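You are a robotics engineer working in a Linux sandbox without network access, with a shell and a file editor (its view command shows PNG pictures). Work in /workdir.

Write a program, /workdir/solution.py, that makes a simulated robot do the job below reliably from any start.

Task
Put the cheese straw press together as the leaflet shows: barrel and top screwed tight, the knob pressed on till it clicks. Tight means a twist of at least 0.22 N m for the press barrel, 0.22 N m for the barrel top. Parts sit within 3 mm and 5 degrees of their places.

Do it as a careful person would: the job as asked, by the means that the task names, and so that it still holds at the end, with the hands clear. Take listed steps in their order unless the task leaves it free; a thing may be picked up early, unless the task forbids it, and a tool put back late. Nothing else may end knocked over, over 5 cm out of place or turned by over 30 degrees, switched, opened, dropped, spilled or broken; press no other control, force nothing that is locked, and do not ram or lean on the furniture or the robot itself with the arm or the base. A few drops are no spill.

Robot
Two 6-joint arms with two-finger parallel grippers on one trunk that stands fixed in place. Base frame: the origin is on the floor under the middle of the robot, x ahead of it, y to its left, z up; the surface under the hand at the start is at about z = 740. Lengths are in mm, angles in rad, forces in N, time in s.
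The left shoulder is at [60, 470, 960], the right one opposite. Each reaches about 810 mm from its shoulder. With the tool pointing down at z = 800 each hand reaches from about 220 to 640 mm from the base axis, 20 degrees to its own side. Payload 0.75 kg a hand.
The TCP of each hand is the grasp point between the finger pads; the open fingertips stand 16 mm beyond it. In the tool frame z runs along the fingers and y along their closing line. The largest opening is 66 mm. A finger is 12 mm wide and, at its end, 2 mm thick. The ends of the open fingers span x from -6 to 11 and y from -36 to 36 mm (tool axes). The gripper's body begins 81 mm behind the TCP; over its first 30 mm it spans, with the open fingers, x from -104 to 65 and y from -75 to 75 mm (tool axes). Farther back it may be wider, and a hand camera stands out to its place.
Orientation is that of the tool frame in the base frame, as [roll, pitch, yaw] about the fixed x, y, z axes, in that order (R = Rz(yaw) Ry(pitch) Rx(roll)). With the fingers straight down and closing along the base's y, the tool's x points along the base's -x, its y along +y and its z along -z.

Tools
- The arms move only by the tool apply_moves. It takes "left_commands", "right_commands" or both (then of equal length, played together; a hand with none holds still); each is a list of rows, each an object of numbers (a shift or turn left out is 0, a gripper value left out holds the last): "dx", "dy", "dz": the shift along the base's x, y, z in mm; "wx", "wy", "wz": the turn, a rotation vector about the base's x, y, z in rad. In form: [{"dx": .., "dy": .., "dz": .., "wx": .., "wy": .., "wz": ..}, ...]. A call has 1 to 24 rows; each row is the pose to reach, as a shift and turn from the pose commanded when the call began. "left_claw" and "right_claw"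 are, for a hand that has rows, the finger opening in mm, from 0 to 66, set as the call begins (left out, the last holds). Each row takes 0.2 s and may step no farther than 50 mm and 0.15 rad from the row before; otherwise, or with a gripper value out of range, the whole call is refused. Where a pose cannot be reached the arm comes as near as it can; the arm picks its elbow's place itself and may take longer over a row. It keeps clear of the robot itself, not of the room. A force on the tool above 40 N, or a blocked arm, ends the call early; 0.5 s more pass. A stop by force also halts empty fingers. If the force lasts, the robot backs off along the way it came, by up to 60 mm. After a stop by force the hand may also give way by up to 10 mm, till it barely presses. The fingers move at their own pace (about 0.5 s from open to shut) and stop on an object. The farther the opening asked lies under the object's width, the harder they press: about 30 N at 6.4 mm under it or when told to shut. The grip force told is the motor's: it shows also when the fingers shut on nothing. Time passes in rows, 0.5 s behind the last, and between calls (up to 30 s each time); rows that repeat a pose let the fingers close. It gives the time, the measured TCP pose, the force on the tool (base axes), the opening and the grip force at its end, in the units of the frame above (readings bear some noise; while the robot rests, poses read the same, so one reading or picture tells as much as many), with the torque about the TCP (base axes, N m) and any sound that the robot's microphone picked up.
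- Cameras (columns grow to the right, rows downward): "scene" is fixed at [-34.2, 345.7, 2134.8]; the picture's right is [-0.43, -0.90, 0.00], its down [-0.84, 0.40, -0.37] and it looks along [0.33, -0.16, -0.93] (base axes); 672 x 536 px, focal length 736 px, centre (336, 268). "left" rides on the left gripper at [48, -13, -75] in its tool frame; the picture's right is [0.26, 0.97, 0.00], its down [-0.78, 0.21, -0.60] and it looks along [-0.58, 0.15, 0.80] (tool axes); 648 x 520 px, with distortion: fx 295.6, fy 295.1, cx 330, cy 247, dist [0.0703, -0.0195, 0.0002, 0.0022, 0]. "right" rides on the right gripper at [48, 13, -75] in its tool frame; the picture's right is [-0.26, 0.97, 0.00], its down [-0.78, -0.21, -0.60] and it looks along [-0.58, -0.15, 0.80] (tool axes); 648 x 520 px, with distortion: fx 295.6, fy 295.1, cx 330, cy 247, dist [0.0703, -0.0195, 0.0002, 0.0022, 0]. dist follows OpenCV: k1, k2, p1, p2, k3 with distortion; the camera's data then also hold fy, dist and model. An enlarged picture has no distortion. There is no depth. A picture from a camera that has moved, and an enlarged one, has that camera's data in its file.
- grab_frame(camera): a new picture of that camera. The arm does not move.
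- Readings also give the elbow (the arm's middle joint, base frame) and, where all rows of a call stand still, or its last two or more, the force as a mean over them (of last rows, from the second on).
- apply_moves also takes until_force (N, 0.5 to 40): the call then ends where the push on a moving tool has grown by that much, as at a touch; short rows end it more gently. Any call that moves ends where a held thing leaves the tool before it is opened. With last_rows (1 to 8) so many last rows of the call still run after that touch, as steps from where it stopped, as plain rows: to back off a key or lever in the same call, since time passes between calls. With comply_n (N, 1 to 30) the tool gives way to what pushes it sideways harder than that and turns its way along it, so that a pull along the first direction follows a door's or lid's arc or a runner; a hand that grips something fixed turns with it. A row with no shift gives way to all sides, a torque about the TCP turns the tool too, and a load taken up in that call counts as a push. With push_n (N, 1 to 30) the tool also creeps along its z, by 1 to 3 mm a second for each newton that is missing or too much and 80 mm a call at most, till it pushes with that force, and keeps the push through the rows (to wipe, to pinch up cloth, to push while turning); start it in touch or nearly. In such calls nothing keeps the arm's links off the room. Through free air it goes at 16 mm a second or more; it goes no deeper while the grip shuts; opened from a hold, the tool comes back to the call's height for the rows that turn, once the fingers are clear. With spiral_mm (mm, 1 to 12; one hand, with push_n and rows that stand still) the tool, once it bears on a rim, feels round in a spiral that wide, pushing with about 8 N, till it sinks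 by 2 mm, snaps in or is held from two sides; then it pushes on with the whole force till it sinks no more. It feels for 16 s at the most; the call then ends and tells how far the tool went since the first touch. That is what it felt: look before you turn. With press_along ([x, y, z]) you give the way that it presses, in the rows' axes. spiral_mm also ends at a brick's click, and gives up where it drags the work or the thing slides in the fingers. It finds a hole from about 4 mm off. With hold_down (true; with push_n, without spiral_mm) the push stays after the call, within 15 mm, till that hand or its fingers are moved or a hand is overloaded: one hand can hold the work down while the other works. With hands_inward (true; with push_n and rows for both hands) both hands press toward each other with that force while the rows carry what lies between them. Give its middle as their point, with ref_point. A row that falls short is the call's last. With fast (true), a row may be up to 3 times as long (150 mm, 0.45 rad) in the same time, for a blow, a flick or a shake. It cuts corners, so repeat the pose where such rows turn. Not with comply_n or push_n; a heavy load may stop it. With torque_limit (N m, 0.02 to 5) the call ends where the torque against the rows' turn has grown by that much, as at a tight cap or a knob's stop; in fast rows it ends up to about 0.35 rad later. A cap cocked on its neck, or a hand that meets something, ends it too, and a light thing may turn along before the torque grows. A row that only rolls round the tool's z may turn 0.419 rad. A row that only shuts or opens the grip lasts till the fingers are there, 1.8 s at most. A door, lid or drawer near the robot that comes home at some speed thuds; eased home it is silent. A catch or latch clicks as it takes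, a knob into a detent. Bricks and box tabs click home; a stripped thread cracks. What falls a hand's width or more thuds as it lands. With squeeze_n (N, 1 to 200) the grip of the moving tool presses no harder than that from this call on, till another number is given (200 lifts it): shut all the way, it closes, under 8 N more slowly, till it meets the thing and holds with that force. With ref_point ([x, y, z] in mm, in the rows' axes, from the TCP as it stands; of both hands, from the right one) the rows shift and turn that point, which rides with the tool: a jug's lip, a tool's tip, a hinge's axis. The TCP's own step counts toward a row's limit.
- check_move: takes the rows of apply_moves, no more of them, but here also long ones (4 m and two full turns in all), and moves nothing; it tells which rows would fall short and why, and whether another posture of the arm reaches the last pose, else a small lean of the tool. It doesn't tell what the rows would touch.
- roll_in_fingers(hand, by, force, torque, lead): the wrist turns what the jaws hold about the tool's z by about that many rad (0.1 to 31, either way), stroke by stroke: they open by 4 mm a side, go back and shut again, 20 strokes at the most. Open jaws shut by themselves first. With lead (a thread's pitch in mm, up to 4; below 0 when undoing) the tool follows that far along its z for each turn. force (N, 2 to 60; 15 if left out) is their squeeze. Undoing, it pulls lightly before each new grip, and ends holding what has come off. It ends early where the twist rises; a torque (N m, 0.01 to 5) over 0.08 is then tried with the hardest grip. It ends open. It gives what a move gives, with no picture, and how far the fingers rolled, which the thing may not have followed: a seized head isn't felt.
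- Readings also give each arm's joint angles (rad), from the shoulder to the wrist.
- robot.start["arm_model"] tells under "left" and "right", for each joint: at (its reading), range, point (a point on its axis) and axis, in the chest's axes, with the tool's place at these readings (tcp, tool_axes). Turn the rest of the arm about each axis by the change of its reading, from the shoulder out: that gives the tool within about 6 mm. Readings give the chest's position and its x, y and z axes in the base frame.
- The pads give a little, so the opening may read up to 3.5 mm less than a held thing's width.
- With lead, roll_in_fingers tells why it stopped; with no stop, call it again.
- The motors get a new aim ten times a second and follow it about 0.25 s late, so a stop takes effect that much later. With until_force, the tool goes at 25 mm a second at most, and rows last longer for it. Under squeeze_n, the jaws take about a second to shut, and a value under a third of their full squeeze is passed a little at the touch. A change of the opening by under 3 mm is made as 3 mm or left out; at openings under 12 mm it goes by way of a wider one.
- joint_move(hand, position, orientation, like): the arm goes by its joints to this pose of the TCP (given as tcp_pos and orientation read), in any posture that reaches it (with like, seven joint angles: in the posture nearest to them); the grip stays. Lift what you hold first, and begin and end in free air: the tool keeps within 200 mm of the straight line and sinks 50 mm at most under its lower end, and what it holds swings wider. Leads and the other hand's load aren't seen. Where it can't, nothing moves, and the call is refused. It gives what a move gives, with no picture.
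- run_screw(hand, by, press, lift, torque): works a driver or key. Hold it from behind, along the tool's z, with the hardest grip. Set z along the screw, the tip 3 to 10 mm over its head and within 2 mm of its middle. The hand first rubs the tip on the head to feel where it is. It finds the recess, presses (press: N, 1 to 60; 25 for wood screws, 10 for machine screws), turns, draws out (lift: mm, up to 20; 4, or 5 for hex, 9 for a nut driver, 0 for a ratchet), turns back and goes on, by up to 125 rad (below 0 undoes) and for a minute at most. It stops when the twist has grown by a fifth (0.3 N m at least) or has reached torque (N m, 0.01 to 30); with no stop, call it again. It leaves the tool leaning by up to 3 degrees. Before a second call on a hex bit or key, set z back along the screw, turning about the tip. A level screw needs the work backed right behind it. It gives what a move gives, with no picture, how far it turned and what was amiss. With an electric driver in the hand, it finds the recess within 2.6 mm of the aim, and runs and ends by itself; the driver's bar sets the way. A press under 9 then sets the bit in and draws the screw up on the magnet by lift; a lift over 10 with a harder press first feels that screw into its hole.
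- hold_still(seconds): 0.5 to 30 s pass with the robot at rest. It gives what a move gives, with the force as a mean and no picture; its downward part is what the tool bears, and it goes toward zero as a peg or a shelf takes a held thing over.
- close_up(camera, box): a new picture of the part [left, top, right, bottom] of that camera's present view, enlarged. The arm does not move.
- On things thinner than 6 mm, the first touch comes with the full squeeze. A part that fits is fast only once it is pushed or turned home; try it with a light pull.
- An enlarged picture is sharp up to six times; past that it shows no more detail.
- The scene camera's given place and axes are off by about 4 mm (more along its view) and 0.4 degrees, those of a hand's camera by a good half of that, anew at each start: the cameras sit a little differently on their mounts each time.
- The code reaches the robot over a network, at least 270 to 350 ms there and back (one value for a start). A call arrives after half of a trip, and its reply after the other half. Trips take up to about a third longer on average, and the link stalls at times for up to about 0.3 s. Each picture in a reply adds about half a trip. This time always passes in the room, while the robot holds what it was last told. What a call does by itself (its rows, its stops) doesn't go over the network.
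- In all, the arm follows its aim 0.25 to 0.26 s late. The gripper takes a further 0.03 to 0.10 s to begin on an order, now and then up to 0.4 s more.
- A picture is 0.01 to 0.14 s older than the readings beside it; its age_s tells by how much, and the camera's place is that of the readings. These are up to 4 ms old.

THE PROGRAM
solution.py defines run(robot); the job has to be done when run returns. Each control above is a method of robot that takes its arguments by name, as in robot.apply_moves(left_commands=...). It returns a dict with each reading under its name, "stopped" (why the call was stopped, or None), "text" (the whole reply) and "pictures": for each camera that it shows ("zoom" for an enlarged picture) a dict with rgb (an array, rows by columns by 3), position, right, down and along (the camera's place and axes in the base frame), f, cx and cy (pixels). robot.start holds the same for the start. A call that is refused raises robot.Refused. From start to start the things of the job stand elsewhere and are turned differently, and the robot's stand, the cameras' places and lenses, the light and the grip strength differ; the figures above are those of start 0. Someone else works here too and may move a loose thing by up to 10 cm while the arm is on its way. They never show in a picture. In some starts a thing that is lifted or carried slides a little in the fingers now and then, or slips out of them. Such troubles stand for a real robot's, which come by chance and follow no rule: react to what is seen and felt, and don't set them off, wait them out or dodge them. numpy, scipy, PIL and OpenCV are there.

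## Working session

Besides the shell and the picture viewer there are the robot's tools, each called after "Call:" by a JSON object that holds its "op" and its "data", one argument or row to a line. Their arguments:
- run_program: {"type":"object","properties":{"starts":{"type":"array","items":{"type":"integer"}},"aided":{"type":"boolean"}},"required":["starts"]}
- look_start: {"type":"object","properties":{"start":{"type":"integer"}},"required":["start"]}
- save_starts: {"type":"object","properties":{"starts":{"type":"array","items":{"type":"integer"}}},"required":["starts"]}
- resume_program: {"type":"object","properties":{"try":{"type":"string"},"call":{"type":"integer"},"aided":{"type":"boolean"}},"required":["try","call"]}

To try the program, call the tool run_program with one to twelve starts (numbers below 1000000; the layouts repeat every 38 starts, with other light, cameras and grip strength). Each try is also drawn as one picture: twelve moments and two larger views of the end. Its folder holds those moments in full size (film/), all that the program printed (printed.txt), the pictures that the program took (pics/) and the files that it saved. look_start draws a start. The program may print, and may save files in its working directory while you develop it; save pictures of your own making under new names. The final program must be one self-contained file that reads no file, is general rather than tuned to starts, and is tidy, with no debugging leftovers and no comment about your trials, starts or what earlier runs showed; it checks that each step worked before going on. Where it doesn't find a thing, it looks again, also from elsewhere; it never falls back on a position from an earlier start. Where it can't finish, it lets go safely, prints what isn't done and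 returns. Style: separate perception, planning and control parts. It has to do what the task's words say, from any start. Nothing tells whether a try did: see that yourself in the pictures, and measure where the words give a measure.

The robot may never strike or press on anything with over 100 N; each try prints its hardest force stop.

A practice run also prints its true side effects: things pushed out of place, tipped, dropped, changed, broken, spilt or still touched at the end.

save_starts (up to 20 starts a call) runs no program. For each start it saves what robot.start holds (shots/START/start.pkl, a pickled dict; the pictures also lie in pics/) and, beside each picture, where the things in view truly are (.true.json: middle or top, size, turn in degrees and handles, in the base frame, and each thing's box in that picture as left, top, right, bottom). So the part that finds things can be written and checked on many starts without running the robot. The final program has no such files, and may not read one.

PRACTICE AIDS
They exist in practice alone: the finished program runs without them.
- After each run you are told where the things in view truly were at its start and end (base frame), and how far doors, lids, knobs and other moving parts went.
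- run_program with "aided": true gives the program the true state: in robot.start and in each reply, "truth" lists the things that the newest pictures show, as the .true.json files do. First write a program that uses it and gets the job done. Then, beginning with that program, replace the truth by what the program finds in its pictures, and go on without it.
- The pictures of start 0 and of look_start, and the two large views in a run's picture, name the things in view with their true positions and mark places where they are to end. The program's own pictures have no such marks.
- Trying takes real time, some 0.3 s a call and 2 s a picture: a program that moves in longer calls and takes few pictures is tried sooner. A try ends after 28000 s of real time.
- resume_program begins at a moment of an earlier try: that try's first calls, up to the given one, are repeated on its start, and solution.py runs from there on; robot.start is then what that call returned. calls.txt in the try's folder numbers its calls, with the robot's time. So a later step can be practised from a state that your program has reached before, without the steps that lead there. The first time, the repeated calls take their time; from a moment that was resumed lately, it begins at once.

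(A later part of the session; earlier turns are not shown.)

```bash
cd /workdir && cat src/60_control.py src/55_grasps.py
```

```text
# ======================================================================================
# Control: the arms
# ======================================================================================

ROW_KEYS = ("dx", "dy", "dz", "wx", "wy", "wz")
STIFFNESS = np.array([43.0, 265.0, 227.0, 10.4, 37.0, 10.4])
JOINT_SCATTER = np.array([0.001, 0.003, 0.002, 0.0015, 0.0015, 0.0015])
AIM_DRIFT = np.array([0.6] * 3 + [0.0015] * 3)
FAST, BRISK, SLOW, CREEP = (40.0, 0.125), (22.0, 0.08), (8.0, 0.04), (2.0, 0.012)


class Arm:
    """One arm's readings and its aim, which has to lead the soft joints by their sag and friction."""

    def __init__(self, rig, hand):
        self.rig, self.hand = rig, hand
        self.nominal = Kinematics(rig.robot.start, hand)
        self.kin = Kinematics(rig.robot.start, hand)
        self.held = self.hold = self.resting = None
        self.wide = self.width = 66.0
        self.friction_trim = np.zeros(6)
        self.read(rig.robot.start)
        self.lose_aim()

    def read(self, reply):
        rough = np.array(reply[self.hand + "_joint angles"])[Kinematics.REAL_JOINTS]
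        read = pose(reply[self.hand + "_tcp_pos"], from_rpy(reply[self.hand + "_orientation"]))
        weight = np.array([0.01] * 3 + [1.0] * 3)
        self.joints = rough + np.linalg.lstsq(
            np.vstack([self.nominal.jacobian(rough) * weight[:, None], np.eye(6)]),
            np.concatenate([difference(self.nominal.forward(rough), read) * weight, np.zeros(6)]), rcond=None)[0]
        self.force = np.array(reply.get(self.hand + "_mean force", reply[self.hand + "_ft_force"]))
        self.torque = np.array(reply[self.hand + "_torque"])
        self.opening = reply[self.hand + "_opening"]
        if self.held is not None:
            self.held.frame = self.tool @ self.hold

    @property
    def tool(self):
        return self.kin.forward(self.joints)

    def body(self, joints):
        return np.vstack(arm_balls(self.kin, joints, hand_balls(self.hand, self.opening)))

    def lose_aim(self):
        """After a stop the aim is known only as far as the readings tell."""
        self.aim = self.joints + self.lead(self.joints, np.zeros(6))
        self.doubt = np.diag([12.0] * 3 + [0.03] * 3) ** 2

    def lead(self, joints, direction):
        """How far the aim has to lie ahead of joints that move in this direction."""
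        load = self.kin.weight_torques(joints)
        sag = np.array([0.0, -0.005 - 0.0026 * load[1], -0.0055, -0.012 * load[3], 0.0015 - 0.011 * load[4], 0.0])
        friction = np.array([0.0025, 0.006 + 0.002 * abs(load[1]), 0.0075, 0.0028, 0.0036, 0.0028])
        return sag + (friction + self.friction_trim) * direction

    def strain(self, joints, force, point=None):
        """The further lead with which the tool pushes with a force (N) at a point."""
        return self.kin.jacobian(joints, point)[:3].T @ np.asarray(force, float) / 1000.0 / STIFFNESS

    def send(self, aims, claw=None):
        """Play aims as rows, with more rows where a step is too long."""
        poses = [self.nominal.forward(self.aim)]
        steps = [self.aim]
        for aim in aims:
            step = difference(poses[-1], self.nominal.forward(aim))
            count = int(max(norm(step[:3]) / 47.0, norm(step[3:]) / 0.145)) + 1
            steps += list(np.linspace(steps[-1], aim, count + 1)[1:])
            poses += [self.nominal.forward(q) for q in steps[-count:]]
        options = {} if claw is None else {self.hand + "_claw": float(np.clip(claw, 0.0, 66.0))}
        for first in range(0, len(steps) - 1, 24):
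            rows = [dict(zip(ROW_KEYS, map(float, difference(poses[first], p)))) for p in poses[first + 1:first + 25]]
            self.command("apply_moves", steps[first + len(rows)], **{self.hand + "_commands": rows}, **options)

    def command(self, tool, aim, **arguments):
        """Make a call that is to end at an aim, and check that it got there."""
        reply = self.rig.call(tool, **arguments)
        if reply["stopped"] or "out of reach" in reply["text"]:
            self.lose_aim()
            if "now the measured one" in reply["text"]:
                self.aim = self.joints.copy()
            raise Trouble("the %s hand was stopped: %s" % (self.hand, reply["stopped"] or "a row fell short"))
        self.aim = aim

    def pace_path(self, path, pace):
        """Joints along a path, one for each row, gathering and losing speed gently."""
        poses = [self.nominal.forward(q) for q in path]
        steps = [difference(a, b) for a, b in zip(poses, poses[1:])]
        cost = [max(norm(s[:3]) / pace[0], norm(s[3:]) / pace[1], np.abs(b - a).max() / (1.5 * pace[1]), 1e-6)
                for s, a, b in zip(steps, path, path[1:])]
        along = np.concatenate([[0.0], np.cumsum(cost)])
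        for count in itertools.count(1):
            speeds = np.minimum(1.0, np.minimum(0.5 * np.arange(1, count + 1), 0.3 * np.arange(count, 0, -1)))
            if speeds.sum() >= along[-1]:
                marks = np.cumsum(speeds) * along[-1] / speeds.sum()
                return np.array([np.interp(marks, along, column) for column in np.array(path).T]).T

    def follow(self, path, pace=FAST, claw=None, rest=2, free=True, push=None):
        """Take the joints along a path from where they are; in free air, learn from where they end."""
        begin = self.joints
        rows = self.pace_path([begin] + list(path), pace)
        direction, turning_point, aims = np.zeros(6), begin.copy(), []
        for joints in rows:
            moved = joints - turning_point
            fresh = np.abs(moved) > 0.0015
            direction[fresh] = np.sign(moved[fresh])
            turning_point[fresh] = joints[fresh]
            aims.append(joints + self.lead(joints, direction) + (0.0 if push is None else self.strain(joints, push)))
        self.send(aims + aims[-1:] * rest, claw)
        if free and rest > 0:
            if norm((self.kin.forward(rows[-1]) - self.tool)[:3, 3]) > 8.0 and norm(self.force) > 16.0:
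                raise Trouble("the %s hand has met something" % self.hand)
            self.learn(rows[-1] - self.joints, direction, np.ptp(np.vstack([begin, rows]), axis=0))

    def traverse(self, path, claw):
        """Follow a route; rows cannot be relied on where the wrist is nearly straight, so go by the joints there."""
        straight = [k for k, joints in enumerate(path[:-1]) if abs(joints[4]) < STRAIGHT_WRIST]
        if straight:
            self.follow(path[:straight[0]], claw=claw, rest=0)
            path = path[straight[0]:]
            with contextlib.suppress(self.rig.robot.Refused):
                beyond = straight[-1] + 1 - straight[0]
                aim = path[beyond] + self.lead(path[beyond], np.sign(path[beyond] - self.joints))
                tool = self.nominal.forward(aim)
                self.command("joint_move", aim, hand=self.hand, position=tool[:3, 3].tolist(), orientation=to_rpy(tool),
                             like=np.insert(aim, 2, 0.0).tolist())
                path = path[beyond:]
        self.follow(path, claw=claw, rest=3)

    def learn(self, shortfall, direction, travel):
        """Book what the joints fell short by on the aim, and a little of it on their friction."""
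        self.doubt += np.diag(AIM_DRIFT * (0.15 + min(travel.max() / 0.3, 1.0))) ** 2
        jacobian = self.nominal.jacobian(self.joints)
        inverted = np.linalg.pinv(jacobian, 1e-5)
        doubt = inverted @ self.doubt @ inverted.T
        gain = doubt @ np.linalg.inv(doubt + np.diag(np.where(travel > 0.012, JOINT_SCATTER, 4.0 * JOINT_SCATTER)) ** 2)
        self.aim = self.aim - gain @ shortfall
        self.doubt = jacobian @ (doubt - gain @ doubt) @ jacobian.T
        left_over = np.clip(shortfall - gain @ shortfall, -0.004, 0.004)
        self.friction_trim = np.clip(self.friction_trim + 0.2 * (travel > 0.012) * direction * left_over, -0.002, 0.004)

    def joints_for(self, tool, near):
        joints = self.kin.solve(tool, near)
        if joints is None:
            raise Trouble("the place is beyond the %s hand's reach" % self.hand)
        return joints

    def straight(self, *goals):
        """Joints along straight ways from pose to pose."""
        path = [self.joints]
        for goal in goals:
            piece = straight_path(self.kin, path[-1], goal)
            if piece is None:
                raise Trouble("the %s hand cannot go straight on from here" % self.hand)
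            path += piece
        return path[1:]

    def glide(self, goal, pace=BRISK, **options):
        self.follow(self.straight(goal), pace, **options)

    def line_up(self, goal, way, tolerance=0.8):
        """Come to a pose along a way, again from a little back until the readings agree with it."""
        self.follow(self.straight(shifted(goal, -12.0 * way), goal), BRISK)
        for _ in range(3):
            error = (goal - self.tool)[:3, 3]
            if norm(np.cross(error, way)) < tolerance and abs(error @ way) < 2.0:
                break
            self.doubt += np.diag(1.5 * AIM_DRIFT) ** 2
            self.follow(self.straight(shifted(goal, -10.0 * way), goal), SLOW)

    def advance(self, goal, way, beyond=0.0, pace=SLOW):
        """Go on to a pose, aiming beyond it, where something may be in the way; tells by how much it fell short."""
        self.glide(shifted(goal, beyond * way), pace, free=False)
        return float((goal - self.tool)[:3, 3] @ way)

    def bear_down(self, goals, force):
        """Play poses, one a row, while the push downwards goes over to a force (N) as it is read."""
        joints = self.joints
        slack = self.aim - joints - self.lead(joints, np.zeros(6))
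        unit_push = self.strain(joints, -UP)
        jacobian = self.kin.jacobian(joints)
        present = jacobian[2] @ slack / (jacobian[2] @ unit_push)
        wanted = present + force - self.force[2]
        aims = []
        for goal, push in zip(goals, np.linspace(present, wanted, len(goals) + 1)[1:]):
            joints = self.joints_for(shifted(goal, UP * (self.tool[2, 3] - goal[2, 3])), joints)
            aims.append(joints + self.lead(joints, np.zeros(6)) + push * unit_push)
        self.send(aims + aims[-1:] * 2)

    def feel_in(self, goal):
        """Feel round for the way down to a pose, pressing lightly; tells whether the tool got lower."""
        for radius in (1.5, 2.5, 3.5, 4.5):
            level = shifted(goal, UP * (self.tool[2, 3] - goal[2, 3]))
            circle = [shifted(level, radius * heading(turn)) for turn in np.linspace(0.0, 2 * math.pi, 9)]
            self.follow(self.straight(*circle, level), CREEP, free=False, push=-3.0 * UP)
            if self.advance(goal, -UP, 2.0) < 3.0:
                return True
        return False

    def set_claw(self, opening):
        """Open or shut the fingers while the arm stays where it is, without strain."""
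        rows = 3 + int(abs(self.opening - opening) / 25.0)
        self.send([self.joints + self.lead(self.joints, np.zeros(6))] * rows, opening)

    def grip(self, width):
        """Shut the fingers; tells whether they met something of this width."""
        self.set_claw(0.0)
        for _ in range(2):
            if self.opening > width + 1.5:
                self.set_claw(0.0)
        return width - 4.5 < self.opening < width + 2.0

    def let_go(self):
        self.held = None
        self.set_claw(self.wide)
        if self.opening < self.wide - 3.0:
            self.set_claw(self.wide)


class Rig:
    """The link to the robot: its arms, its cameras and its microphone."""

    def __init__(self, robot):
        self.robot = robot
        self.arms = {hand: Arm(self, hand) for hand in HANDS}
        self.scene_error = np.eye(4)
        self.reply = robot.start
        self.wood = {}
        self.sounds = []

    def call(self, tool, **arguments):
        self.reply = getattr(self.robot, tool)(**arguments)
        for arm in self.arms.values():
            arm.read(self.reply)
        self.sounds += [line for line in self.reply["text"].splitlines() if line.startswith("heard")]
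        return self.reply

    def camera_frame(self, camera):
        if camera == "scene":
            return picture_pose(self.robot.start["pictures"]["scene"]) @ self.scene_error
        return self.arms[camera].tool @ self.arms[camera].kin.mount

    def look(self, camera, points=None, margin=0.0):
        """A picture, enlarged to take in just these points and a margin (mm) round them."""
        lens = self.robot.start["pictures"][camera]
        if points is None:
            picture = undistorted(self.robot.grab_frame(camera=camera)["pictures"][camera])
        else:
            box = zoom_box(lens, transform(inverse(self.camera_frame(camera)), np.atleast_2d(points)), margin)
            picture = self.robot.close_up(camera=camera, box=box)["pictures"]["zoom"]
        if camera == "scene":
            view = View(picture, camera)
            view.frame = view.read_frame @ self.scene_error
        else:
            arm = self.arms[camera]
            view = View(picture, camera, arm.nominal, arm.joints)
            place_view(view, arm.kin)
            cover_fingers(view, arm.opening)
        view.wood = self.wood.get(camera)
        return view




# ======================================================================================
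# Planning: grasps, and places to set parts down
# ======================================================================================

DOWN_REACH = (290.0, 524.0)
STAND_OFF, LIFT, BERTH = 70.0, 45.0, 20.0
STANDING_LEANS, LYING_LEANS = (0.0, 0.3, 0.55, 0.8, 1.0), (0.8, 0.95, 1.1, 1.25, 1.4)
ANY_LEANS = np.arange(0.4, 2.81, 0.2)


class Grip:
    """A part's width, and the heights on its axis at which the pads take it.

    There is one height for fitting it, some for moving it, and one for when it is upside down.
    Its weight is at the height of its balance.
    """

    def __init__(self, width, fitting, moving, balance, upturned=None, upturned_width=None):
        self.width, self.fitting, self.moving, self.balance = width, fitting, moving, balance
        self.upturned, self.upturned_width = upturned, upturned_width or width


GRIPS = {
    "ring": Grip(58.6, 27.0, (26.0, 20.0), 18.0, 9.0),
    "die": Grip(47.6, 14.0, (11.0, 13.0), 5.0, 1.0),
    "barrel": Grip(48.2, 100.0, (55.0, 40.0, 102.0), 57.0, 11.0),
    "plunger": Grip(10.0, 130.0, (60.0, 35.0, 85.0, 115.0, 145.0), 60.0, 6.0, 40.2),
    "yoke": Grip(59.8, 9.5, (10.0, 11.5), 5.0),
    "top": Grip(58.0, 14.0, (12.0, 14.0), 10.0, 3.0),
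    "collar": Grip(26.0, 15.0, (11.0, 13.5), 9.0),
    "knob": Grip(39.8, 25.0, (22.0,), 20.0, 3.0, 22.0),
}


class Aim:
    """A tool pose, the straight way (a shift) back from it, and what speaks against it.

    Once it is checked, it also has its arm, and the joints at the far end of that way.
    """

    def __init__(self, cost, tool, back, **notes):
        self.cost, self.tool, self.back, self.notes = cost, tool, back, notes
        self.arm = self.before = None


def posture_cost(joints, near):
    return (0.3 * travel_cost(near, joints) + 0.5 * abs(joints[3]) + 0.1 * abs(joints[5])
            + 2.0 * max(0.0, 0.75 - joints[2]) + 2.0 * max(0.0, 0.6 - abs(joints[4])))


def best_aim(arm, aims, space, shun=(), margin=0.4, usable=None):
    """The cheapest aim that the arm can go to through a space, best at some distance from things to shun."""
    ranked = cheapest_first((aim.cost + posture_cost(joints, arm.joints), aim, joints) for aim in aims
                            for joints in postures(arm.kin, aim.tool, arm.joints))
    best = None
    for cost, aim, joints in ranked[:400]:
        if best is not None and cost >= best.cost:
            break
        if space.clearance([joints])[0] < margin:
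            continue
        path = straight_path(arm.kin, joints, shifted(aim.tool, aim.back))
        if path is None or path[-1][2] < 0.33 or min(abs(q[4]) for q in path) < WRIST_GAP - 0.05:
            continue
        path = [joints] + path[::-2]
        if space.clearance(path).min() < margin or (usable is not None and not usable(aim)):
            continue
        if shun:
            cost += 0.3 * max(0.0, 12.0 - space.clearance(path, shun).min())
        if best is None or cost < best.cost:
            best = Aim(cost, aim.tool, aim.back, **aim.notes)
            best.arm, best.before = arm, path[1]
    return best


def squared_frame(part, kin):
    """The part's pose, spun so that its y axis is level, or the other way up if it is alike both ways."""
    frame = part.turned_over if part.name in ("collar", "yoke") and part.tilt > math.pi / 2.0 else part.frame
    if part.shape.wings is not None:
        return frame
    axis = frame[:3, 2]
    if abs(axis[2]) > 0.94:
        turn = rot_z(bearing(kin, part.middle)) @ rot_y(math.pi * (axis[2] < 0.0))
        return pose(frame[:3, 3], turn_onto(turn[:, 2], axis) @ turn)
    return pose(frame[:3, 3], rot_z(math.atan2(axis[1], axis[0])) @ rot_y(math.acos(axis[2])))


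def grasp_aims(part, kin, leans, heights, width, turns=None):
    """Ways to close the fingers across a part's axis, leaning by so much from straight along it."""
    frames = [squared_frame(part, kin)]
    if part.name == "collar" and abs(frames[0][2, 2]) < 0.5:
        frames.append(Part(part.shape, frames[0]).turned_over)
    if turns is None:
        turns = (np.radians([0, 20, -20, 40, -40, 180, 160, 200, 140, 220]) if part.shape.wings is not None
                 else np.radians(np.arange(0, 360, 15)))
    for frame, lean, height, turn, roll in itertools.product(frames, leans, heights, turns, (0.0, math.pi)):
        axes = tool_axes(turn, lean, roll)
        local = pose(UP * height - axes @ PAD, axes)
        tool = frame @ local
        if tool[2, 2] < -0.25 and (roll == 0.0 or abs(math.sin(lean)) > 0.01):
            slope = abs(frame[2, 2])
            cost = (2.5 * slope * abs(math.sin(lean)) + 5.0 * abs(tool[2, 1]) + 0.5 * (1.0 + tool[2, 2])
                    + 0.03 * (1.0 - slope) * abs(height - GRIPS[part.name].balance) + 0.2 * heights.index(height)
                    + (part.shape.wings is not None) * abs(math.sin(turn)))
            yield Aim(cost, tool, -STAND_OFF * tool[:3, 2], hold=inverse(local), height=height, width=width,
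                      kind=(lean, height, roll))


def skewed(aims):
    """Grasps of a lying part, also spun a little about the vertical; the closing fingers swing the part along."""
    for aim in aims:
        pad = transform(aim.tool, PAD)
        for spin in (0.0, 0.2, -0.2, 0.4, -0.4) if abs(aim.tool[2, 1]) < 0.55 else (0.0,):
            tool = pose(pad, rot_z(spin)) @ shifted(aim.tool, -pad)
            yield Aim(aim.cost + 4.0 * abs(spin), tool, rot_z(spin) @ aim.back, **aim.notes)


def opening_for(width):
    return min(66.0, width + 16.0)


def upright_tool(tool, hold, place):
    """The tool pose, as like a given one as can be, that has the held part upright with its foot at a place."""
    axes = turn_onto(tool[:3, :3] @ hold[:3, 2], UP) @ tool[:3, :3]
    return pose(place - axes @ hold[:3, 3], axes)


def placing_aims(kin, hold, place, back, cost=0.0, count=16):
    """The ways, spun about the vertical, to have a held part upright with its foot at a place."""
    closing = hold[1, :3]
    first = bearing(kin, place) + math.pi / 2.0 - math.atan2(closing[1], closing[0])
    for spin in first + np.arange(count) * 2.0 * math.pi / count:
        yield Aim(cost, pose(place, rot_z(spin)) @ inverse(hold), back, place=place)


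def level_reach(kin, points):
    return np.linalg.norm((points - kin.shoulder)[..., :2], axis=-1)


def free_spots(world, part, kin, others, farthest=DOWN_REACH[1]):
    """Flat and free places for a part, best where a hand can take it from above, and what speaks against each."""
    spots = table_grid(TABLE_Z, np.maximum(world.table_low + [55.0, 120.0], [285.0, -450.0]),
                       (620.0, world.table_high[1] - 150.0), 18.0).reshape(-1, 3)
    edge = world.board_gap(spots)
    spots[edge < 0.0, 2] += BOARD_SIZE[2]
    reach = level_reach(kin, spots)
    room = np.min([other.distance(spots + height * UP) - 35.0 * (other.rims[:, 2].max() > TABLE_Z + 90.0)
                   for other in others for height in (8.0, 40.0)] + [world.leaflet.distance(spots + 20.0 * UP) - 40.0], axis=0)
    room -= part.shape.span
    good = (reach > DOWN_REACH[0]) & (reach < farthest) & (np.abs(edge) > part.shape.radius + 14.0) & (room > 28.0)
    cost = (0.003 * np.linalg.norm(spots - part.middle, axis=1) + 0.03 * np.maximum(0.0, 70.0 - room)
            + 0.02 * np.maximum(0.0, 60.0 - np.abs(edge)) + 0.5 * (edge < 0.0)
            + 0.008 * np.maximum(0.0, world.table_low[0] + 130.0 - spots[:, 0])
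            + 0.02 * np.maximum(0.0, reach - DOWN_REACH[1]))
    return cheapest_first(zip(cost[good], spots[good]))


def cheapest_first(entries):
    return sorted(entries, key=lambda entry: entry[0])


def plan_standing(arm, hold, spots, space, shun=()):
    """How an arm can stand a part, held in this way, on one of some spots, and draw its fingers back."""
    def can_leave(aim):
        back = postures(arm.kin, shifted(aim.tool, -45.0 * aim.tool[:3, 2]), arm.joints)
        return bool(back) and space.clearance(back[:1])[0] > 0.0

    longest = 595.0 + arm.kin.HAND * math.hypot(hold[2, 0], hold[2, 1])
    spots = [entry for entry in spots if level_reach(arm.kin, entry[1]) < longest]
    spots = spots[:24] + spots[24::len(spots) // 32 + 1]
    for first in range(0, len(spots), 8):
        aims = [aim for cost, spot in spots[first:first + 8] for aim in placing_aims(arm.kin, hold, spot, LIFT * UP, cost, 12)]
        best = best_aim(arm, aims, space, shun, usable=can_leave)
        if best is not None:
            return best
    return None


def laying_aims(world, part, hold, spots, others):
    """Ways to put a held part on its side, or else upside down, flat and clear of others over some spots."""
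    shape, roll = part.shape, rot_z(-math.atan2(hold[2, 1], hold[2, 0]))
    for tilt, turn in itertools.product((shape.lying, math.pi), np.arange(16) * math.pi / 8.0):
        axes = rot_z(turn) @ rot_y(tilt) @ roll
        for cost, spot in spots[::len(spots) // 30 + 1] if axes[2] @ hold[2, :3] < -0.25 else ():
            foot = spot - axes[:, 2] * GRIPS[part.name].balance
            laid = Part(shape, pose([foot[0], foot[1], spot[2] - (shape.rims @ axes[2]).min()], axes))
            rims = laid.rims[::3]
            room = min(other.distance(rims).min() for other in [*others, world.leaflet])
            edge = world.board_gap(rims) * math.copysign(1.0, world.board_gap(spot))
            if room > 25.0 and edge.min() > 6.0 and world.on_table(rims, 45.0).all():
                yield Aim(0.5 * cost + 0.03 * max(0.0, 70.0 - room) + 5.0 * (tilt == math.pi),
                          laid.frame @ inverse(hold), LIFT * UP, laid=laid)


def holder_aims(kin, site):
    """Ways for a hand to hold the barrel from the side, under its flange."""
    for swing, tilt, height in itertools.product(np.linspace(-0.9, 0.9, 13), (1.5, 1.42), (82.0, 76.0, 88.0)):
        axes = tool_axes(bearing(kin, site) + swing, tilt)
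        yield Aim(abs(swing) + 3.0 * (1.5 - tilt) + 0.05 * abs(height - 82.0),
                  pose(site + height * UP - axes @ PAD, axes), -STAND_OFF * axes[:, 2], height=height)


def taking_aims(frame, giving_tool, grip):
    """Ways to take a part by its top from a hand that holds its foot, with the fingers crosswise."""
    closing = frame[:3, :3].T @ giving_tool[:3, 1]
    for turn in math.atan2(closing[1], closing[0]) + np.array([0.0, math.pi]):
        local = pose(UP * grip.fitting - tool_axes(turn) @ PAD, tool_axes(turn))
        yield Aim(0.0, frame @ local, STAND_OFF * frame[:3, 2], hold=inverse(local), height=grip.fitting, width=grip.width)


def giving_aims(hold, taker):
    """Ways to hold a part out in the air between the arms, its top towards the taker."""
    for x, z, side, spin in itertools.product((370.0, 300.0, 440.0), (1050.0, 1130.0), (0.0, 0.4, -0.4), range(12)):
        axis = heading(side + math.copysign(math.pi / 2.0, taker.kin.shoulder[1]))
        frame = pose([x, 0.0, z], turn_onto(UP, axis) @ rot_z(spin * math.pi / 6.0))
        tool = frame @ inverse(hold)
        yield Aim(abs(side) + abs(x - 370.0) / 300.0 + (z - 1050.0) / 300.0, tool, -STAND_OFF * tool[:3, 2], frame=frame)
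```

```bash
cd /workdir && cat src/65_cell.py
```

```text
# ======================================================================================
# Control: getting about, looking for things and handling loose parts
# ======================================================================================

class Cell:
    """The two arms at the table.  One works at a time; the other rests unless it holds something."""

    def __init__(self, robot):
        self.rig, self.world = Rig(robot), World()
        self.left, self.right = self.arms = [self.rig.arms[hand] for hand in HANDS]
        self.page = None
        self.last_seen = {}
        for arm in self.arms:
            arm.resting = resting_joints(arm, self.world.obstacles(), self.rig.camera_frame("scene")[:3, 3])

    # ---- getting about ----

    def other(self, arm):
        return self.right if arm is self.left else self.left

    def space(self, arm, opening=None, but=(), laden=True, now=False, berth=0.0):
        """The room for an arm: as it is now, or once the other arm has made way."""
        other = self.other(arm)
        body = Balls(other.body(other.joints if now or other.held is not None else other.resting))
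        load = transform(arm.hold, arm.held.shape.rims) if laden and arm.held is not None else None
        return Space(arm, self.world.obstacles([*but, arm.held], berth) + [body], opening, load)

    def neighbours(self, *but):
        return [part for part in self.world.parts.values() if part.frame is not None and part not in but]

    def crowd(self, part):
        return [other for other in self.neighbours(part) if other.distance(part.rims).min() < 60.0]

    def go(self, arm, joints, claw=None):
        path = plan_route(self.space(arm, max(claw or 0.0, arm.opening), now=True), arm.joints, joints)
        if path is None:
            raise Trouble("there is no free way for the %s arm" % arm.hand)
        arm.traverse(path, claw)

    def back_off(self, arm, way, length=STAND_OFF):
        arm.follow(plan_way_out(self.space(arm, now=True), arm.joints, way, length), BRISK, rest=1)

    def rest(self, arm):
        if np.abs(arm.joints - arm.resting).max() > 0.08:
            self.go(arm, arm.resting)

    def travel(self, arm, joints, claw=None):
        if self.other(arm).held is None:
            self.rest(self.other(arm))
        self.go(arm, joints, claw)

    def go_and_see(self, arm, point, distances, **options):
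        """Take a hand's camera to where it sees a point, from the least distance that there is room for."""
        for distance in distances:
            for joints in vantages(self.space(arm, 66.0), arm.joints, point, distance, **options):
                self.travel(arm, joints, 66.0)
                return True
        return False

    def go_near(self, point, distances):
        """Have the nearer free hand see a point; gives its arm, or None."""
        def effort(arm):
            return norm(point - arm.kin.shoulder) + 0.3 * norm(point - arm.tool[:3, 3])

        return next((arm for arm in sorted(self.arms, key=effort)
                     if arm.held is None and self.go_and_see(arm, point, distances)), None)

    # ---- finding out where things are ----

    def calibrate(self):
        """Look at the leaflet from many postures, and work out the arms' and cameras' errors from that."""
        for arm in self.arms:
            self.rest(arm)
        whole = self.rig.look("scene")
        sheet = guess_leaflet(whole)
        corners = [[x * LEAFLET_WIDTH, y * LEAFLET_LENGTH, 0.0] for x in (-0.5, 0.5) for y in (0.0, 1.0)]
        reference = self.rig.look("scene", transform(sheet, corners), 40.0)
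        views = []
        for attempt in range(3):
            for arm in self.arms:
                for joints in leaflet_stations(self.space(arm), sheet, 10, attempt):
                    with contextlib.suppress(Trouble):
                        self.travel(arm, joints)
                        views.append(self.rig.look(arm.hand))
            matches = match_print(reference, views, sheet)
            if min(sum(match[0].camera == hand for match in matches) for hand in HANDS) < 6:
                continue
            self.rig.scene_error, page, misfit = calibrate(reference, matches, {a.hand: a.kin for a in self.arms}, sheet)
            if misfit < 0.4:
                whole.frame = whole.read_frame @ self.rig.scene_error
                self.place_leaflet(centre_leaflet(page, [match[0] for match in matches] + [whole]))
                return
        raise Trouble("the cameras could not be calibrated on the leaflet")

    def place_leaflet(self, page):
        self.page = page
        self.world.leaflet = Block(page @ pose([0.0, LEAFLET_LENGTH / 2.0, -100.0]),
                                   [LEAFLET_WIDTH + 20.0, LEAFLET_LENGTH + 20.0, 210.0])

    def wide_look(self, camera, points=None, margin=0.0):
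        """A picture to search in, with the arms and the leaflet left out."""
        view = self.rig.look(camera, points, margin)
        view.cover(leaflet_corners(self.page))
        for arm in self.arms:
            if arm.hand != camera:
                view.cover_balls(arm.body(arm.joints))
        return view

    def scene_views(self):
        for arm in self.arms:
            self.rest(arm)
        return [self.wide_look("scene", [x, y, TABLE_Z + 20.0], 170.0) for x in (370.0, 620.0)
                for y in (-280.0, 0.0, 280.0, 560.0)]

    def hand_view(self, point, distances, points=None, margin=0.0):
        """A picture of a place by the nearer free hand, in a list that is empty if neither gets there."""
        arm = self.go_near(point, distances)
        return [] if arm is None else [self.wide_look(arm.hand, points, margin)]

    def survey(self):
        """Find the table, the boards and all the parts."""
        views = self.scene_views()
        for arm, places in ((self.right, ((340, -200), (600, -200), (330, 0))),
                            (self.left, ((340, 500), (600, 500), (600, 150), (340, 150)))):
            for x, y in places:
                point = np.array([x, y, TABLE_Z])
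                swing = bearing(arm.kin, point)
                if self.go_and_see(arm, point, (400.0,), swings=(-swing, 0.0, -swing / 2.0)):
                    views.append(self.wide_look(arm.hand))
        self.rig.wood = wood_shades(views)
        for view in views:
            view.wood = self.rig.wood[view.camera]
        self.world.table_low, self.world.table_high = find_table(views)
        self.world.boards = find_boards(views, self.world)
        self.search(views)

    def lose(self, part):
        self.last_seen[part.name], part.frame = part.middle, None

    def search(self, views=()):
        """Look, from more and more places, until every part is found."""
        views, tried, area = list(views), [], None
        for attempt in range(16):
            missing = [name for name, part in self.world.parts.items() if part.frame is None]
            for name, fit in find_parts(missing, views, self.world, area).items() if views else ():
                if merit(fit) < SURE_FIT:
                    views += self.hand_view(fit.part.middle, (230.0, 300.0, 380.0), fit.part.rims, 30.0)
                    fit = refit(fit.part, views[-1:], self.world)
                if fit is not None and merit(fit) > POOR_FIT:
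                    self.world.parts[name].frame = fit.part.frame
                    missing.remove(name)
            if not missing:
                return
            if attempt % 6 == 2:
                views, area = views[-4:] + self.scene_views(), None
            else:
                tried.append(least_seen(views, self.world, self.last_seen.get(missing[0]), tried))
                views += self.hand_view(tried[-1], (340.0, 420.0))
                area = (tried[-1][:2] - 240.0, tried[-1][:2] + 240.0)
        raise Trouble("the %s cannot be found" % " and the ".join(missing))

    def inspect(self, arm, part):
        """Look closely at a part; if it has gone, search for it.  Tells whether it lay where it was thought to."""
        view = self.rig.look(arm.hand, part.rims, 14.0)
        fit = refit(part, [view], self.world, self.crowd(part))
        if fit is not None:
            part.frame = fit.part.frame
            return True
        self.lose(part)
        self.search()
        return norm(part.middle - self.last_seen[part.name]) < 6.0

    def measure_hold(self, arm):
        """See how the part lies in the fingers."""
        self.check_hold(arm)
        view = self.rig.look(arm.hand, arm.held.rims, 10.0)
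        view.doubt = 0.1
        fit = fit_held(arm.held, view)
        if fit.score > 0.33:
            arm.hold = inverse(view.tool) @ fit.part.frame
            arm.held.frame = arm.tool @ arm.hold

    def check_hold(self, arm):
        if arm.held is not None and arm.opening < arm.width - 6.0:
            part, arm.held = arm.held, None
            self.lose(part)
            raise Trouble("the %s has slipped out of the fingers" % part.name)

    # ---- handling loose parts ----

    def plan_grasp(self, arm, part, aims, width, usable=None):
        shun = [Berth(other, BERTH * (other in self.world.fitted)) for other in self.neighbours(part)]
        shun += self.world.boards * bool(part.rims[:, 2].min() < TABLE_Z + 5.0)
        return best_aim(arm, aims, self.space(arm, opening_for(width), berth=2.0), shun, usable=usable)

    def plan_fitting_grasp(self, part):
        """The left hand's grasp from straight above the part's top, with which it is put on."""
        grip = GRIPS[part.name]
        if squared_frame(part, self.left.kin)[2, 2] < 0.75:
            return None
        return self.plan_grasp(self.left, part, grasp_aims(part, self.left.kin, (0.0,), (grip.fitting,), grip.width), grip.width)

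    def plan_moving_grasp(self, part, spots):
        """A grasp by either hand after which the part can be stood on one of some spots, or be handed over."""
        grip, upright = GRIPS[part.name], squared_frame(part, self.left.kin)[2, 2]
        plans = []
        for arm in self.arms:
            if upright < -0.75 and grip.upturned is not None:
                aims = grasp_aims(part, arm.kin, [math.pi - lean for lean in STANDING_LEANS[:4]], (grip.upturned,),
                                  grip.upturned_width)
                plans.append(self.plan_grasp(arm, part, aims, grip.upturned_width))
                continue
            space, known = self.space(arm, opening_for(grip.width), but=[part], berth=BERTH), {}

            def can_stand(aim):
                if aim.notes["kind"] not in known:
                    known[aim.notes["kind"]] = plan_standing(arm, aim.notes["hold"], spots, space) is not None
                return known[aim.notes["kind"]]

            heights = grip.moving if upright < 0.75 or part.name != "plunger" else (grip.fitting,) + grip.moving
            aims = grasp_aims(part, arm.kin, STANDING_LEANS if upright > 0.75 else LYING_LEANS, heights, grip.width)
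            plans.append(self.plan_grasp(arm, part, aims, grip.width, can_stand))
        return min(filter(None, plans), key=lambda plan: plan.cost, default=None)

    def plan_any_grasp(self, part):
        """A grasp from whichever side a hand gets at the part."""
        grip = GRIPS[part.name]
        choices = [(grip.moving, grip.width)] + [((grip.upturned,), grip.upturned_width)] * (grip.upturned is not None)
        plans = [self.plan_grasp(arm, part, skewed(grasp_aims(part, arm.kin, ANY_LEANS, heights, width)), width)
                 for arm in self.arms for heights, width in choices]
        return min(filter(None, plans), key=lambda plan: plan.cost, default=None)

    def look_closely(self, part):
        """Go and see a part with the nearer free hand."""
        arm = self.go_near(part.middle, (170.0, 230.0, 300.0))
        if arm is not None:
            self.inspect(arm, part)

    def pick(self, part, planner):
        """Go to the part, look at it again and take it, as a planner says; gives the arm, or None for no grasp."""
        def is_near(plan):
            return (plan is not None and plan.arm is arm and np.abs(plan.before - arm.joints).max() < 0.3
                    and norm((arm.tool - arm.kin.forward(plan.before))[:3, 3]) < 14.0)

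        for _ in range(6):
            grasp = planner()
            if grasp is None:
                return None
            arm = grasp.arm
            arm.wide = opening_for(grasp.notes["width"])
            self.travel(arm, grasp.before, arm.wide)
            if not self.inspect(arm, part):
                continue
            grasp = planner()
            if is_near(grasp) and self.close_in(part, grasp):
                arm.follow(raised(arm.kin, arm.joints, LIFT) or raised(arm.kin, arm.joints, LIFT / 3.0) or [arm.joints], BRISK)
                self.check_hold(arm)
                return arm
        raise Trouble("the %s does not stay where it is seen" % part.name)

    def close_in(self, part, grasp, watch=True):
        """From just before a grasp, go in and shut the fingers; False if a last look shows that the part has gone."""
        arm, way = grasp.arm, -unit(grasp.back)
        arm.line_up(shifted(grasp.tool, -28.0 * way), way, 1.0)
        if watch and not is_still_there(part, self.rig.look(arm.hand, part.rims, 14.0), self.crowd(part)):
            self.back_off(arm, -way, STAND_OFF - 28.0)
            return False
        short = arm.advance(grasp.tool, way)
        if short > 1.5:
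            short = arm.advance(grasp.tool, way, min(short + 1.0, 4.0))
        if short > 4.0:
            raise Trouble("the fingers do not get round the %s" % part.name)
        if not arm.grip(grasp.notes["width"]):
            raise Trouble("the fingers shut to %.0f mm on the %s" % (arm.opening, part.name))
        slip = transform(inverse(arm.tool), grasp.tool[:3, 3]) * [1.0, 0.0, 1.0]
        arm.held, arm.hold, arm.width = part, shifted(grasp.notes["hold"], slip), arm.opening
        part.frame = arm.tool @ arm.hold
        return True

    def spots_for(self, part, arm=None):
        return free_spots(self.world, part, (arm or self.left).kin, self.neighbours(part))

    def halfway_spots(self, part):
        """Places for a part that is taken towards the left hand in more than one go."""
        kin = self.left.kin
        stands = part.tilt < 0.3 and all(arm.held is not part for arm in self.arms)
        return free_spots(self.world, part, kin, self.neighbours(part), level_reach(kin, part.middle) - 50.0 if stands else 1e3)

    def stand(self, arm, spots):
        """Stand the held part upright on one of some spots, and let go of it."""
        part = arm.held
        self.measure_hold(arm)
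        space = self.space(arm, arm.wide, laden=False, berth=BERTH)
        plans = (plan_standing(arm, arm.hold, [(cost, spot + gap * UP) for cost, spot in choice], space, self.neighbours(part))
                 for choice in (spots, self.halfway_spots(part)) for gap in (0.0, 2.5, 5.0))
        plan = next(filter(None, plans), None)
        if plan is None:
            raise Trouble("there is no way to stand the %s up" % part.name)
        self.travel(arm, plan.before)
        self.measure_hold(arm)
        self.set_down(arm, upright_tool(arm.tool, arm.hold, plan.notes["place"]))
        part.stand_at(np.append(part.frame[:2, 3], self.world.floors(part.middle, 0.0)[0]))

    def plan_laying(self, arm):
        """How to lay the held part down, best so that the hand can then take it the right way to stand it up."""
        part, grip = arm.held, GRIPS[arm.held.name]
        space = self.space(arm, arm.wide, laden=False, berth=BERTH)

        def can_take(aim):
            aims = grasp_aims(aim.notes["laid"], arm.kin, LYING_LEANS[1:2], grip.moving[:1], grip.width, (0.0, math.pi))
            return best_aim(arm, aims, space) is not None

        aims = list(laying_aims(self.world, part, arm.hold, self.spots_for(part, arm), self.neighbours(part)))
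        return best_aim(arm, aims, space, self.neighbours(part), usable=can_take) or best_aim(arm, aims, space, margin=-3.0)

    def lay_down(self, arm):
        self.measure_hold(arm)
        part, plan = arm.held, self.plan_laying(arm)
        if plan is None:
            raise Trouble("there is no place to lay the %s down" % part.name)
        self.travel(arm, plan.before)
        self.measure_hold(arm)
        laid = plan.notes["laid"]
        axes = turn_onto(part.frame[:3, 2], laid.frame[:3, 2]) @ part.frame[:3, :3]
        self.set_down(arm, pose(laid.frame[:3, 3], axes) @ inverse(arm.hold))

    def set_down(self, arm, tool):
        """Lower the held part till it bears on the table, which is sooner if it has slid in the fingers."""
        arm.line_up(shifted(tool, 32.0 * UP), -UP, 3.0)
        if not any(arm.advance(shifted(tool, height * UP), -UP) > 3.5 and arm.force[2] > 8.0 for height in (20.0, 9.0)):
            if arm.advance(tool, -UP, 1.5) > 1.0 and arm.force[2] < 8.0:
                arm.advance(tool, -UP, 4.0)
        self.release(arm)

    def release(self, arm):
        self.check_hold(arm)
        arm.let_go()
        self.back_off(arm, -arm.tool[:3, 2])

    def hand_over(self, giver):
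        """Pass a part that is held by its foot to the other hand, which takes it by its top."""
        part, taker = giver.held, self.other(giver)
        grip = GRIPS[part.name]
        taker.wide = opening_for(grip.width)

        def plan_taking(frame, tool):
            return best_aim(taker, taking_aims(frame, tool, grip), Space(taker, self.world.obstacles([part]), taker.wide))

        self.measure_hold(giver)
        plan = best_aim(giver, giving_aims(giver.hold, taker), self.space(giver), margin=30.0,
                        usable=lambda aim: plan_taking(aim.notes["frame"], aim.tool) is not None)
        if plan is None:
            raise Trouble("there is no way to hand the %s over" % part.name)
        self.travel(giver, plan.before)
        giver.glide(plan.tool)
        for _ in range(2):
            self.measure_hold(giver)
            grasp = plan_taking(part.frame, giver.tool)
            if grasp is None:
                raise Trouble("the other hand cannot reach the %s" % part.name)
            self.travel(taker, grasp.before, taker.wide)
        fit = Fit(part, [self.rig.look(taker.hand, part.rims, 10.0)], pose_spread(1.5, 0.02)).settle(ROUGH_REACHES[3:])
        self.close_in(part, (fit.score > 0.4 and plan_taking(fit.part.frame, giver.tool)) or grasp, watch=False)
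        self.release(giver)
        self.rest(giver)

    def restand(self, part, spots):
        """Stand a part upright on one of the spots that a function gives, or get a step nearer to that.

        Tells whether the part could be taken at all.
        """
        for choice in (spots, lambda: self.halfway_spots(part)):
            arm = self.pick(part, lambda: self.plan_moving_grasp(part, choice()))
            if arm is not None:
                if arm.hold[2, 2] > 0.5:
                    self.hand_over(arm)
                    arm = self.other(arm)
                self.stand(arm, choice())
                return True
        arm = self.pick(part, lambda: self.plan_any_grasp(part)) if 0.7 < part.tilt < 2.4 else None
        if arm is not None:
            self.lay_down(arm)
        return arm is not None

    def take_away(self, part, place):
        """Stand a part well away from a place and from where it is; tells whether it could be taken."""
        return self.restand(part, lambda: [(cost, spot) for cost, spot in self.spots_for(part)
                                           if min(norm(spot - place), norm(spot - part.middle) + 50.0) > 150.0])

    def shift_aside(self, part, loose):
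        """Stand the loose part that lies nearest to a part elsewhere."""
        gaps = cheapest_first((other.distance(part.rims).min(), other) for other in loose if other is not part)
        if not any(self.take_away(other, part.middle) for gap, other in gaps if gap < 150.0):
            raise Trouble("there is no way to get at the %s" % part.name)

    @staticmethod
    def is_covered(part, loose):
        """Whether another loose part leans on this one."""
        return any(other is not part and other.tilt > 0.1 and other.distance(part.rims).min() < 4.0
                   and other.middle[2] > part.middle[2] for other in loose)

    def fetch(self, part, loose):
        """Get a part into the left hand, held from straight above its top."""
        for attempt in range(6):
            covered = self.is_covered(part, loose)
            if not covered and self.pick(part, lambda: self.plan_fitting_grasp(part)):
                return
            if not covered and self.restand(part, lambda: self.spots_for(part)):
                continue
            if attempt % 2 == 0:
                self.look_closely(part)
            else:
                self.shift_aside(part, loose)
        raise Trouble("the %s cannot be taken from above" % part.name)

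    def recover(self):
        """Get both hands empty and clear, and find again what has been lost."""
        self.rig.call("hold_still", seconds=0.8)
        for arm in self.arms:
            with contextlib.suppress(Trouble):
                self.check_hold(arm)
            if arm.held is None:
                arm.let_go()
            if self.space(arm, laden=False).clearance([arm.joints])[0] < 25.0 or arm.held is not None:
                self.back_off(arm, UP if arm.held is not None else -arm.tool[:3, 2])
        for arm in self.arms:
            if arm.held is not None:
                try:
                    self.stand(arm, self.spots_for(arm.held))
                except Trouble:
                    self.check_hold(arm)
                    self.lay_down(arm)
```

```bash
cd /workdir && cat solution.py | head -120; cat dev/stub.py; cat dev/live.py
```

```text
import sys; sys.path.insert(0,'/workdir/dev')
from live import *
import live
def yaws(s):
    s.rig.robot.grab_frame(camera='left'); n=live.ST['now']; r,b=(n.get(k,{}).get('yaw',999) for k in('ring','barrel'))
    return 'ring %4d rel %4d'%(r,(b-r+180)%360-180)
def tw(s):
    a=s.arm; return -a.torque@a.nominal.forward(a.joints)[:3,2]
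def probe(s,tag,tool,a,b,push,rows=6):
    arm=s.arm; arm.bear_down([tool@pose(axes=rot_z(t)) for t in np.linspace(a,b,rows+1)[1:]],push); r=[tw(s)]
    for _ in range(2): s.rig.call('hold_still',seconds=0.5); r.append(tw(s))
    log('X',tag,'%.2f push %d'%(b,push),' '.join('%.2f'%x for x in r),'F',arm.force,'q6 %.3f'%arm.joints[5],yaws(s))
_screw=Press.screw
def screw(s,part):
    arm=s.arm; arm.wide=66.
    s.take_rim(part,False); tool=arm.tool; t=0.
    for push in (15,15,15,8,15,22,31,31,31,22,15,8):
        probe(s,'run',tool,t,t+0.4,push); t+=0.4
    arm.let_go(); part.frame=shifted(part.frame,-t/2/math.pi*3*UP)
    _tw=Press.twist
    def twist(s,tool,a,b,push):
        r=_tw(s,tool,a,b,push)
        if r>0.11: log('X','screw %.2f push %d'%(b,push),'%.2f now %.2f'%(r,tw(s)),'F',arm.force,'q6 %.3f'%arm.joints[5],yaws(s))
        return r
    Press.twist=twist
    _screw(s,part); log('X after',yaws(s))
    s.take_rim(part,True); arm.let_go(); arm.glide(arm.tool@pose(axes=rot_z(1.6))); arm.grip(48.2); tool=arm.tool; t=0.
    probe(s,'down',tool,0,0,15); probe(s,'down',tool,0,0,31)
    for k in range(16):
        d=-0.03 if k<10 else -0.1
        probe(s,'undo',tool,t,t+d,31,3); t+=d
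    arm.bear_down([arm.tool]*3,0); arm.let_go()
    raise SystemExit
Press.screw=screw
def run(robot):
    try: live.run(robot)
    except SystemExit: pass
import sys; sys.path.insert(0,'/workdir/dev')
from live import *
"""Dev harness: src + cached calibration + comparisons with truth."""
import sys,glob,pickle,time,os,traceback
for _f in sorted(glob.glob('/workdir/src/*.py')): exec(compile(open(_f).read(),_f,'exec'))
np.set_printoptions(precision=1,suppress=True,linewidth=220)
_run=run; _print=print; TR={}; ST={}; CACHE=True
_log=open('log.txt','w',buffering=1) if '/runs/' in os.getcwd() else sys.stdout
def log(*a): _print('%4.0f #%d'%(ST.get('t',0),ST.get('n',0)),*a,file=_log)
def print(*a):
    if _log is sys.stdout: return _print(*a)
    log('>>>',*a)
    if 'is in place' not in str(a[0]): _print('%4.0f'%ST.get('t',0),*[str(x).replace('; the commanded pose is now the measured one','') for x in a])
def key(S): return '%.1f_%.1f'%(S['left_tcp_pos'][0],S['pictures']['scene']['position'][0])
class Spy:
    def __init__(s,r): s.r=r; s.start=r.start; s.Refused=r.Refused
    def __getattr__(s,n):
        f=getattr(s.r,n)
        def g(**k):
            if n=='joint_move': log('  joint_move',k['hand'],np.array(k['like']))
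            try: r=f(**k)
            except s.Refused as e: print('REFUSED',n,e); raise
            ST['n']=ST.get('n',0)+1; ST['t']=r.get('time',ST.get('t',0))
            if 'truth' in r and r['pictures']: ST['now']={t['name'].split()[-1]:t for t in r['truth']}; TR.update(ST['now'])
            ex=[l for l in r['text'].split('\n') if l.startswith('heard') or 'out of reach' in l]
            if ex or r.get('stopped'): log('   !!',ex,(r.get('stopped') or '')[:70],r.get('left_tcp_pos'),r.get('right_tcp_pos'))
            return r
        return g
def vs(part):
    t=ST.get('now',{}).get(part.name)
    if t is None: return ''
    return 'err %s tilt %.1f/%s'%(part.middle-t['centre'],math.degrees(part.tilt),t['tilt'])
def snap(tag,fit):
    if not fit.views: return
    v=fit.views[0]; im=v.rgb.copy(); P,T,W=outline(v,fit.part,fit.part.shape.size/20,fit.screens)
    for x in v.project(P)+fit.slips[0]: cv2.circle(im,tuple((x*16).round().astype(int)),14,(0,255,0),-1,cv2.LINE_AA,4)
    cv2.imwrite('f%03d_%s_%s.jpg'%(ST.get('n',0),tag,fit.part.name),im[...,::-1])
def _vstate(v):
    d=dict(v.__dict__,_shades={},_grain={}); d['rgb']=cv2.imencode('.jpg',v.rgb,[1,97,cv2.IMWRITE_JPEG_SAMPLING_FACTOR,cv2.IMWRITE_JPEG_SAMPLING_FACTOR_444])[1]; return d
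def _vset(v,d): v.__dict__.update(d); v.rgb=cv2.imdecode(d['rgb'],1)
View.__getstate__=_vstate; View.__setstate__=_vset
def _shape(n): return SHAPES[n]
Shape.__reduce__=lambda s:(_shape,(s.name,))
def keep(name,a,k):
    os.makedirs('fits',exist_ok=True); nm=a[0].name if hasattr(a[0],'name') else 'x'
    pickle.dump((name,a,k,ST.get('now') if name!='find' else TR),open('fits/%03d_%s_%s.pkl'%(ST.get('n',0),name,nm),'wb'))
def wrapf(name):
    f=globals()[name]
    def g(*a,**k):
        if _log is not sys.stdout: keep(name,a,k)
        t=time.process_time(); r=f(*a,**k)
        if _log is sys.stdout: return r
        if r is None: log(name,a[0].name,'None',ST.get('now',{}).get(a[0].name,{}).get('centre'),a[0].middle)
        else: log(name,r.part.name,'%.2f/%.2f'%(r.score,merit(r)),r.part.frame[:3,3],vs(r.part),'%.1fs'%(time.process_time()-t)); snap(name,r)
        return r
    globals()[name]=g
for _n in ('refit','fit_upright','fit_on_axis','fit_held'): wrapf(_n)
_st=is_still_there
def is_still_there(part,view,screens):
    keep('still',(part,view,screens),{}); fit=Fit(part,[view],pose_spread(2.0,0.05,0.05),screens).settle(ROUGH_REACHES[4:]); r=_st(part,view,screens)
    log('  still',part.name,r,'%.2f'%merit(fit),fit.part.at(part.shape.bulk)-part.at(part.shape.bulk)); return r
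_fp=find_parts
def find_parts(names,views,world,area=None):
    if _log is not sys.stdout and ST.setdefault('finds',0)<3: ST['finds']+=1; keep('find',(names,views,world,area),{})
    r=_fp(names,views,world,area); log('find',names,' '.join('%s %.2f %s %.0f;'%(n,merit(f),f.part.middle.round(),math.degrees(f.part.tilt)) for n,f in r.items())); return r
def wrapm(cls,name,after=None,before=None):
    f=getattr(cls,name)
    def g(s,*a,**k):
        if before: before(s,*a)
        t=time.process_time(); r=f(s,*a,**k)
        if after: after(s,r,time.process_time()-t,*a)
        return r
    setattr(cls,name,g)
def state(a): return 'F %s Mz %.2f op %.1f'%(a.force,a.torque[2],a.opening)
wrapm(Arm,'line_up',lambda s,r,t,goal,*a:log('  line_up',s.hand,(s.tool-goal)[:3,3],state(s)))
wrapm(Arm,'advance',lambda s,r,t,goal,*a:log('  advance',s.hand,'z %.0f'%goal[2,3],(s.tool-goal)[:3,3],np.array(a[1:2]),state(s)))
wrapm(Arm,'grip',lambda s,r,t,w:log('  grip',s.hand,r,s.opening,w,'N',s.rig.reply[s.hand+'_finger_force']))
wrapm(Arm,'feel_in',lambda s,r,t,w:log('  feel_in',r))
wrapm(Press,'twist',lambda s,r,t,tool,a,b,p:log('  twist %.1f push %.0f -> %.2f'%(b,p,r),(s.arm.tool-tool)[:3,3],state(s.arm)))
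wrapm(Press,'push_home',lambda s,r,t,f:log('  push_home',s.clicked))
wrapm(Cell,'measure_hold',lambda s,r,t,a:log('  hold',a.hand,transform(inverse(a.hold),PAD),'lean %.1f'%math.degrees(angle_between(a.hold[:3,2],-UP))))
def _plan(name):
    def after(s,r,t,part,*a): log(name,part.name,None if r is None else '%s %.1f %s %s'%(r.arm.hand,r.cost,np.array(r.notes['kind']),r.before),'%.1fs'%t)
    wrapm(Cell,name,after)
_plan('plan_fitting_grasp'); _plan('plan_any_grasp'); _plan('plan_moving_grasp')
for _n in ('look_closely','stand','lay_down','hand_over','shift_aside','recover'): wrapm(Cell,_n,before=lambda s,*a,_n=_n:log(_n))
def errors_of(k):
    a=inverse(k.read_stand)@k.stand; b=inverse(k.read_mount)@k.mount
    return np.r_[k.offset,a[:3,3],rotation_vector(a),b[:3,3],rotation_vector(b)]
_cal=Cell.calibrate
def _calibrate(s):
    p='/workdir/dev/cal/%s.pkl'%key(s.rig.robot.start)
    if CACHE and os.path.exists(p):
        c=pickle.load(open(p,'rb'))
        for a in s.arms: a.kin.set_errors(c[a.hand])
        s.rig.scene_error=c['scene']; s.place_leaflet(c['page'])
    else:
        _cal(s); pickle.dump(dict({a.hand:errors_of(a.kin) for a in s.arms},scene=s.rig.scene_error,page=s.page),open(p,'wb'))
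Cell.calibrate=_calibrate
def run(robot):
    try: _run(Spy(robot))
    except Exception: print(traceback.format_exc())
    import resource; print('cpu %.0f calls %d MB %d'%(time.process_time(),ST['n'],resource.getrusage(0).ru_maxrss/1024))
```

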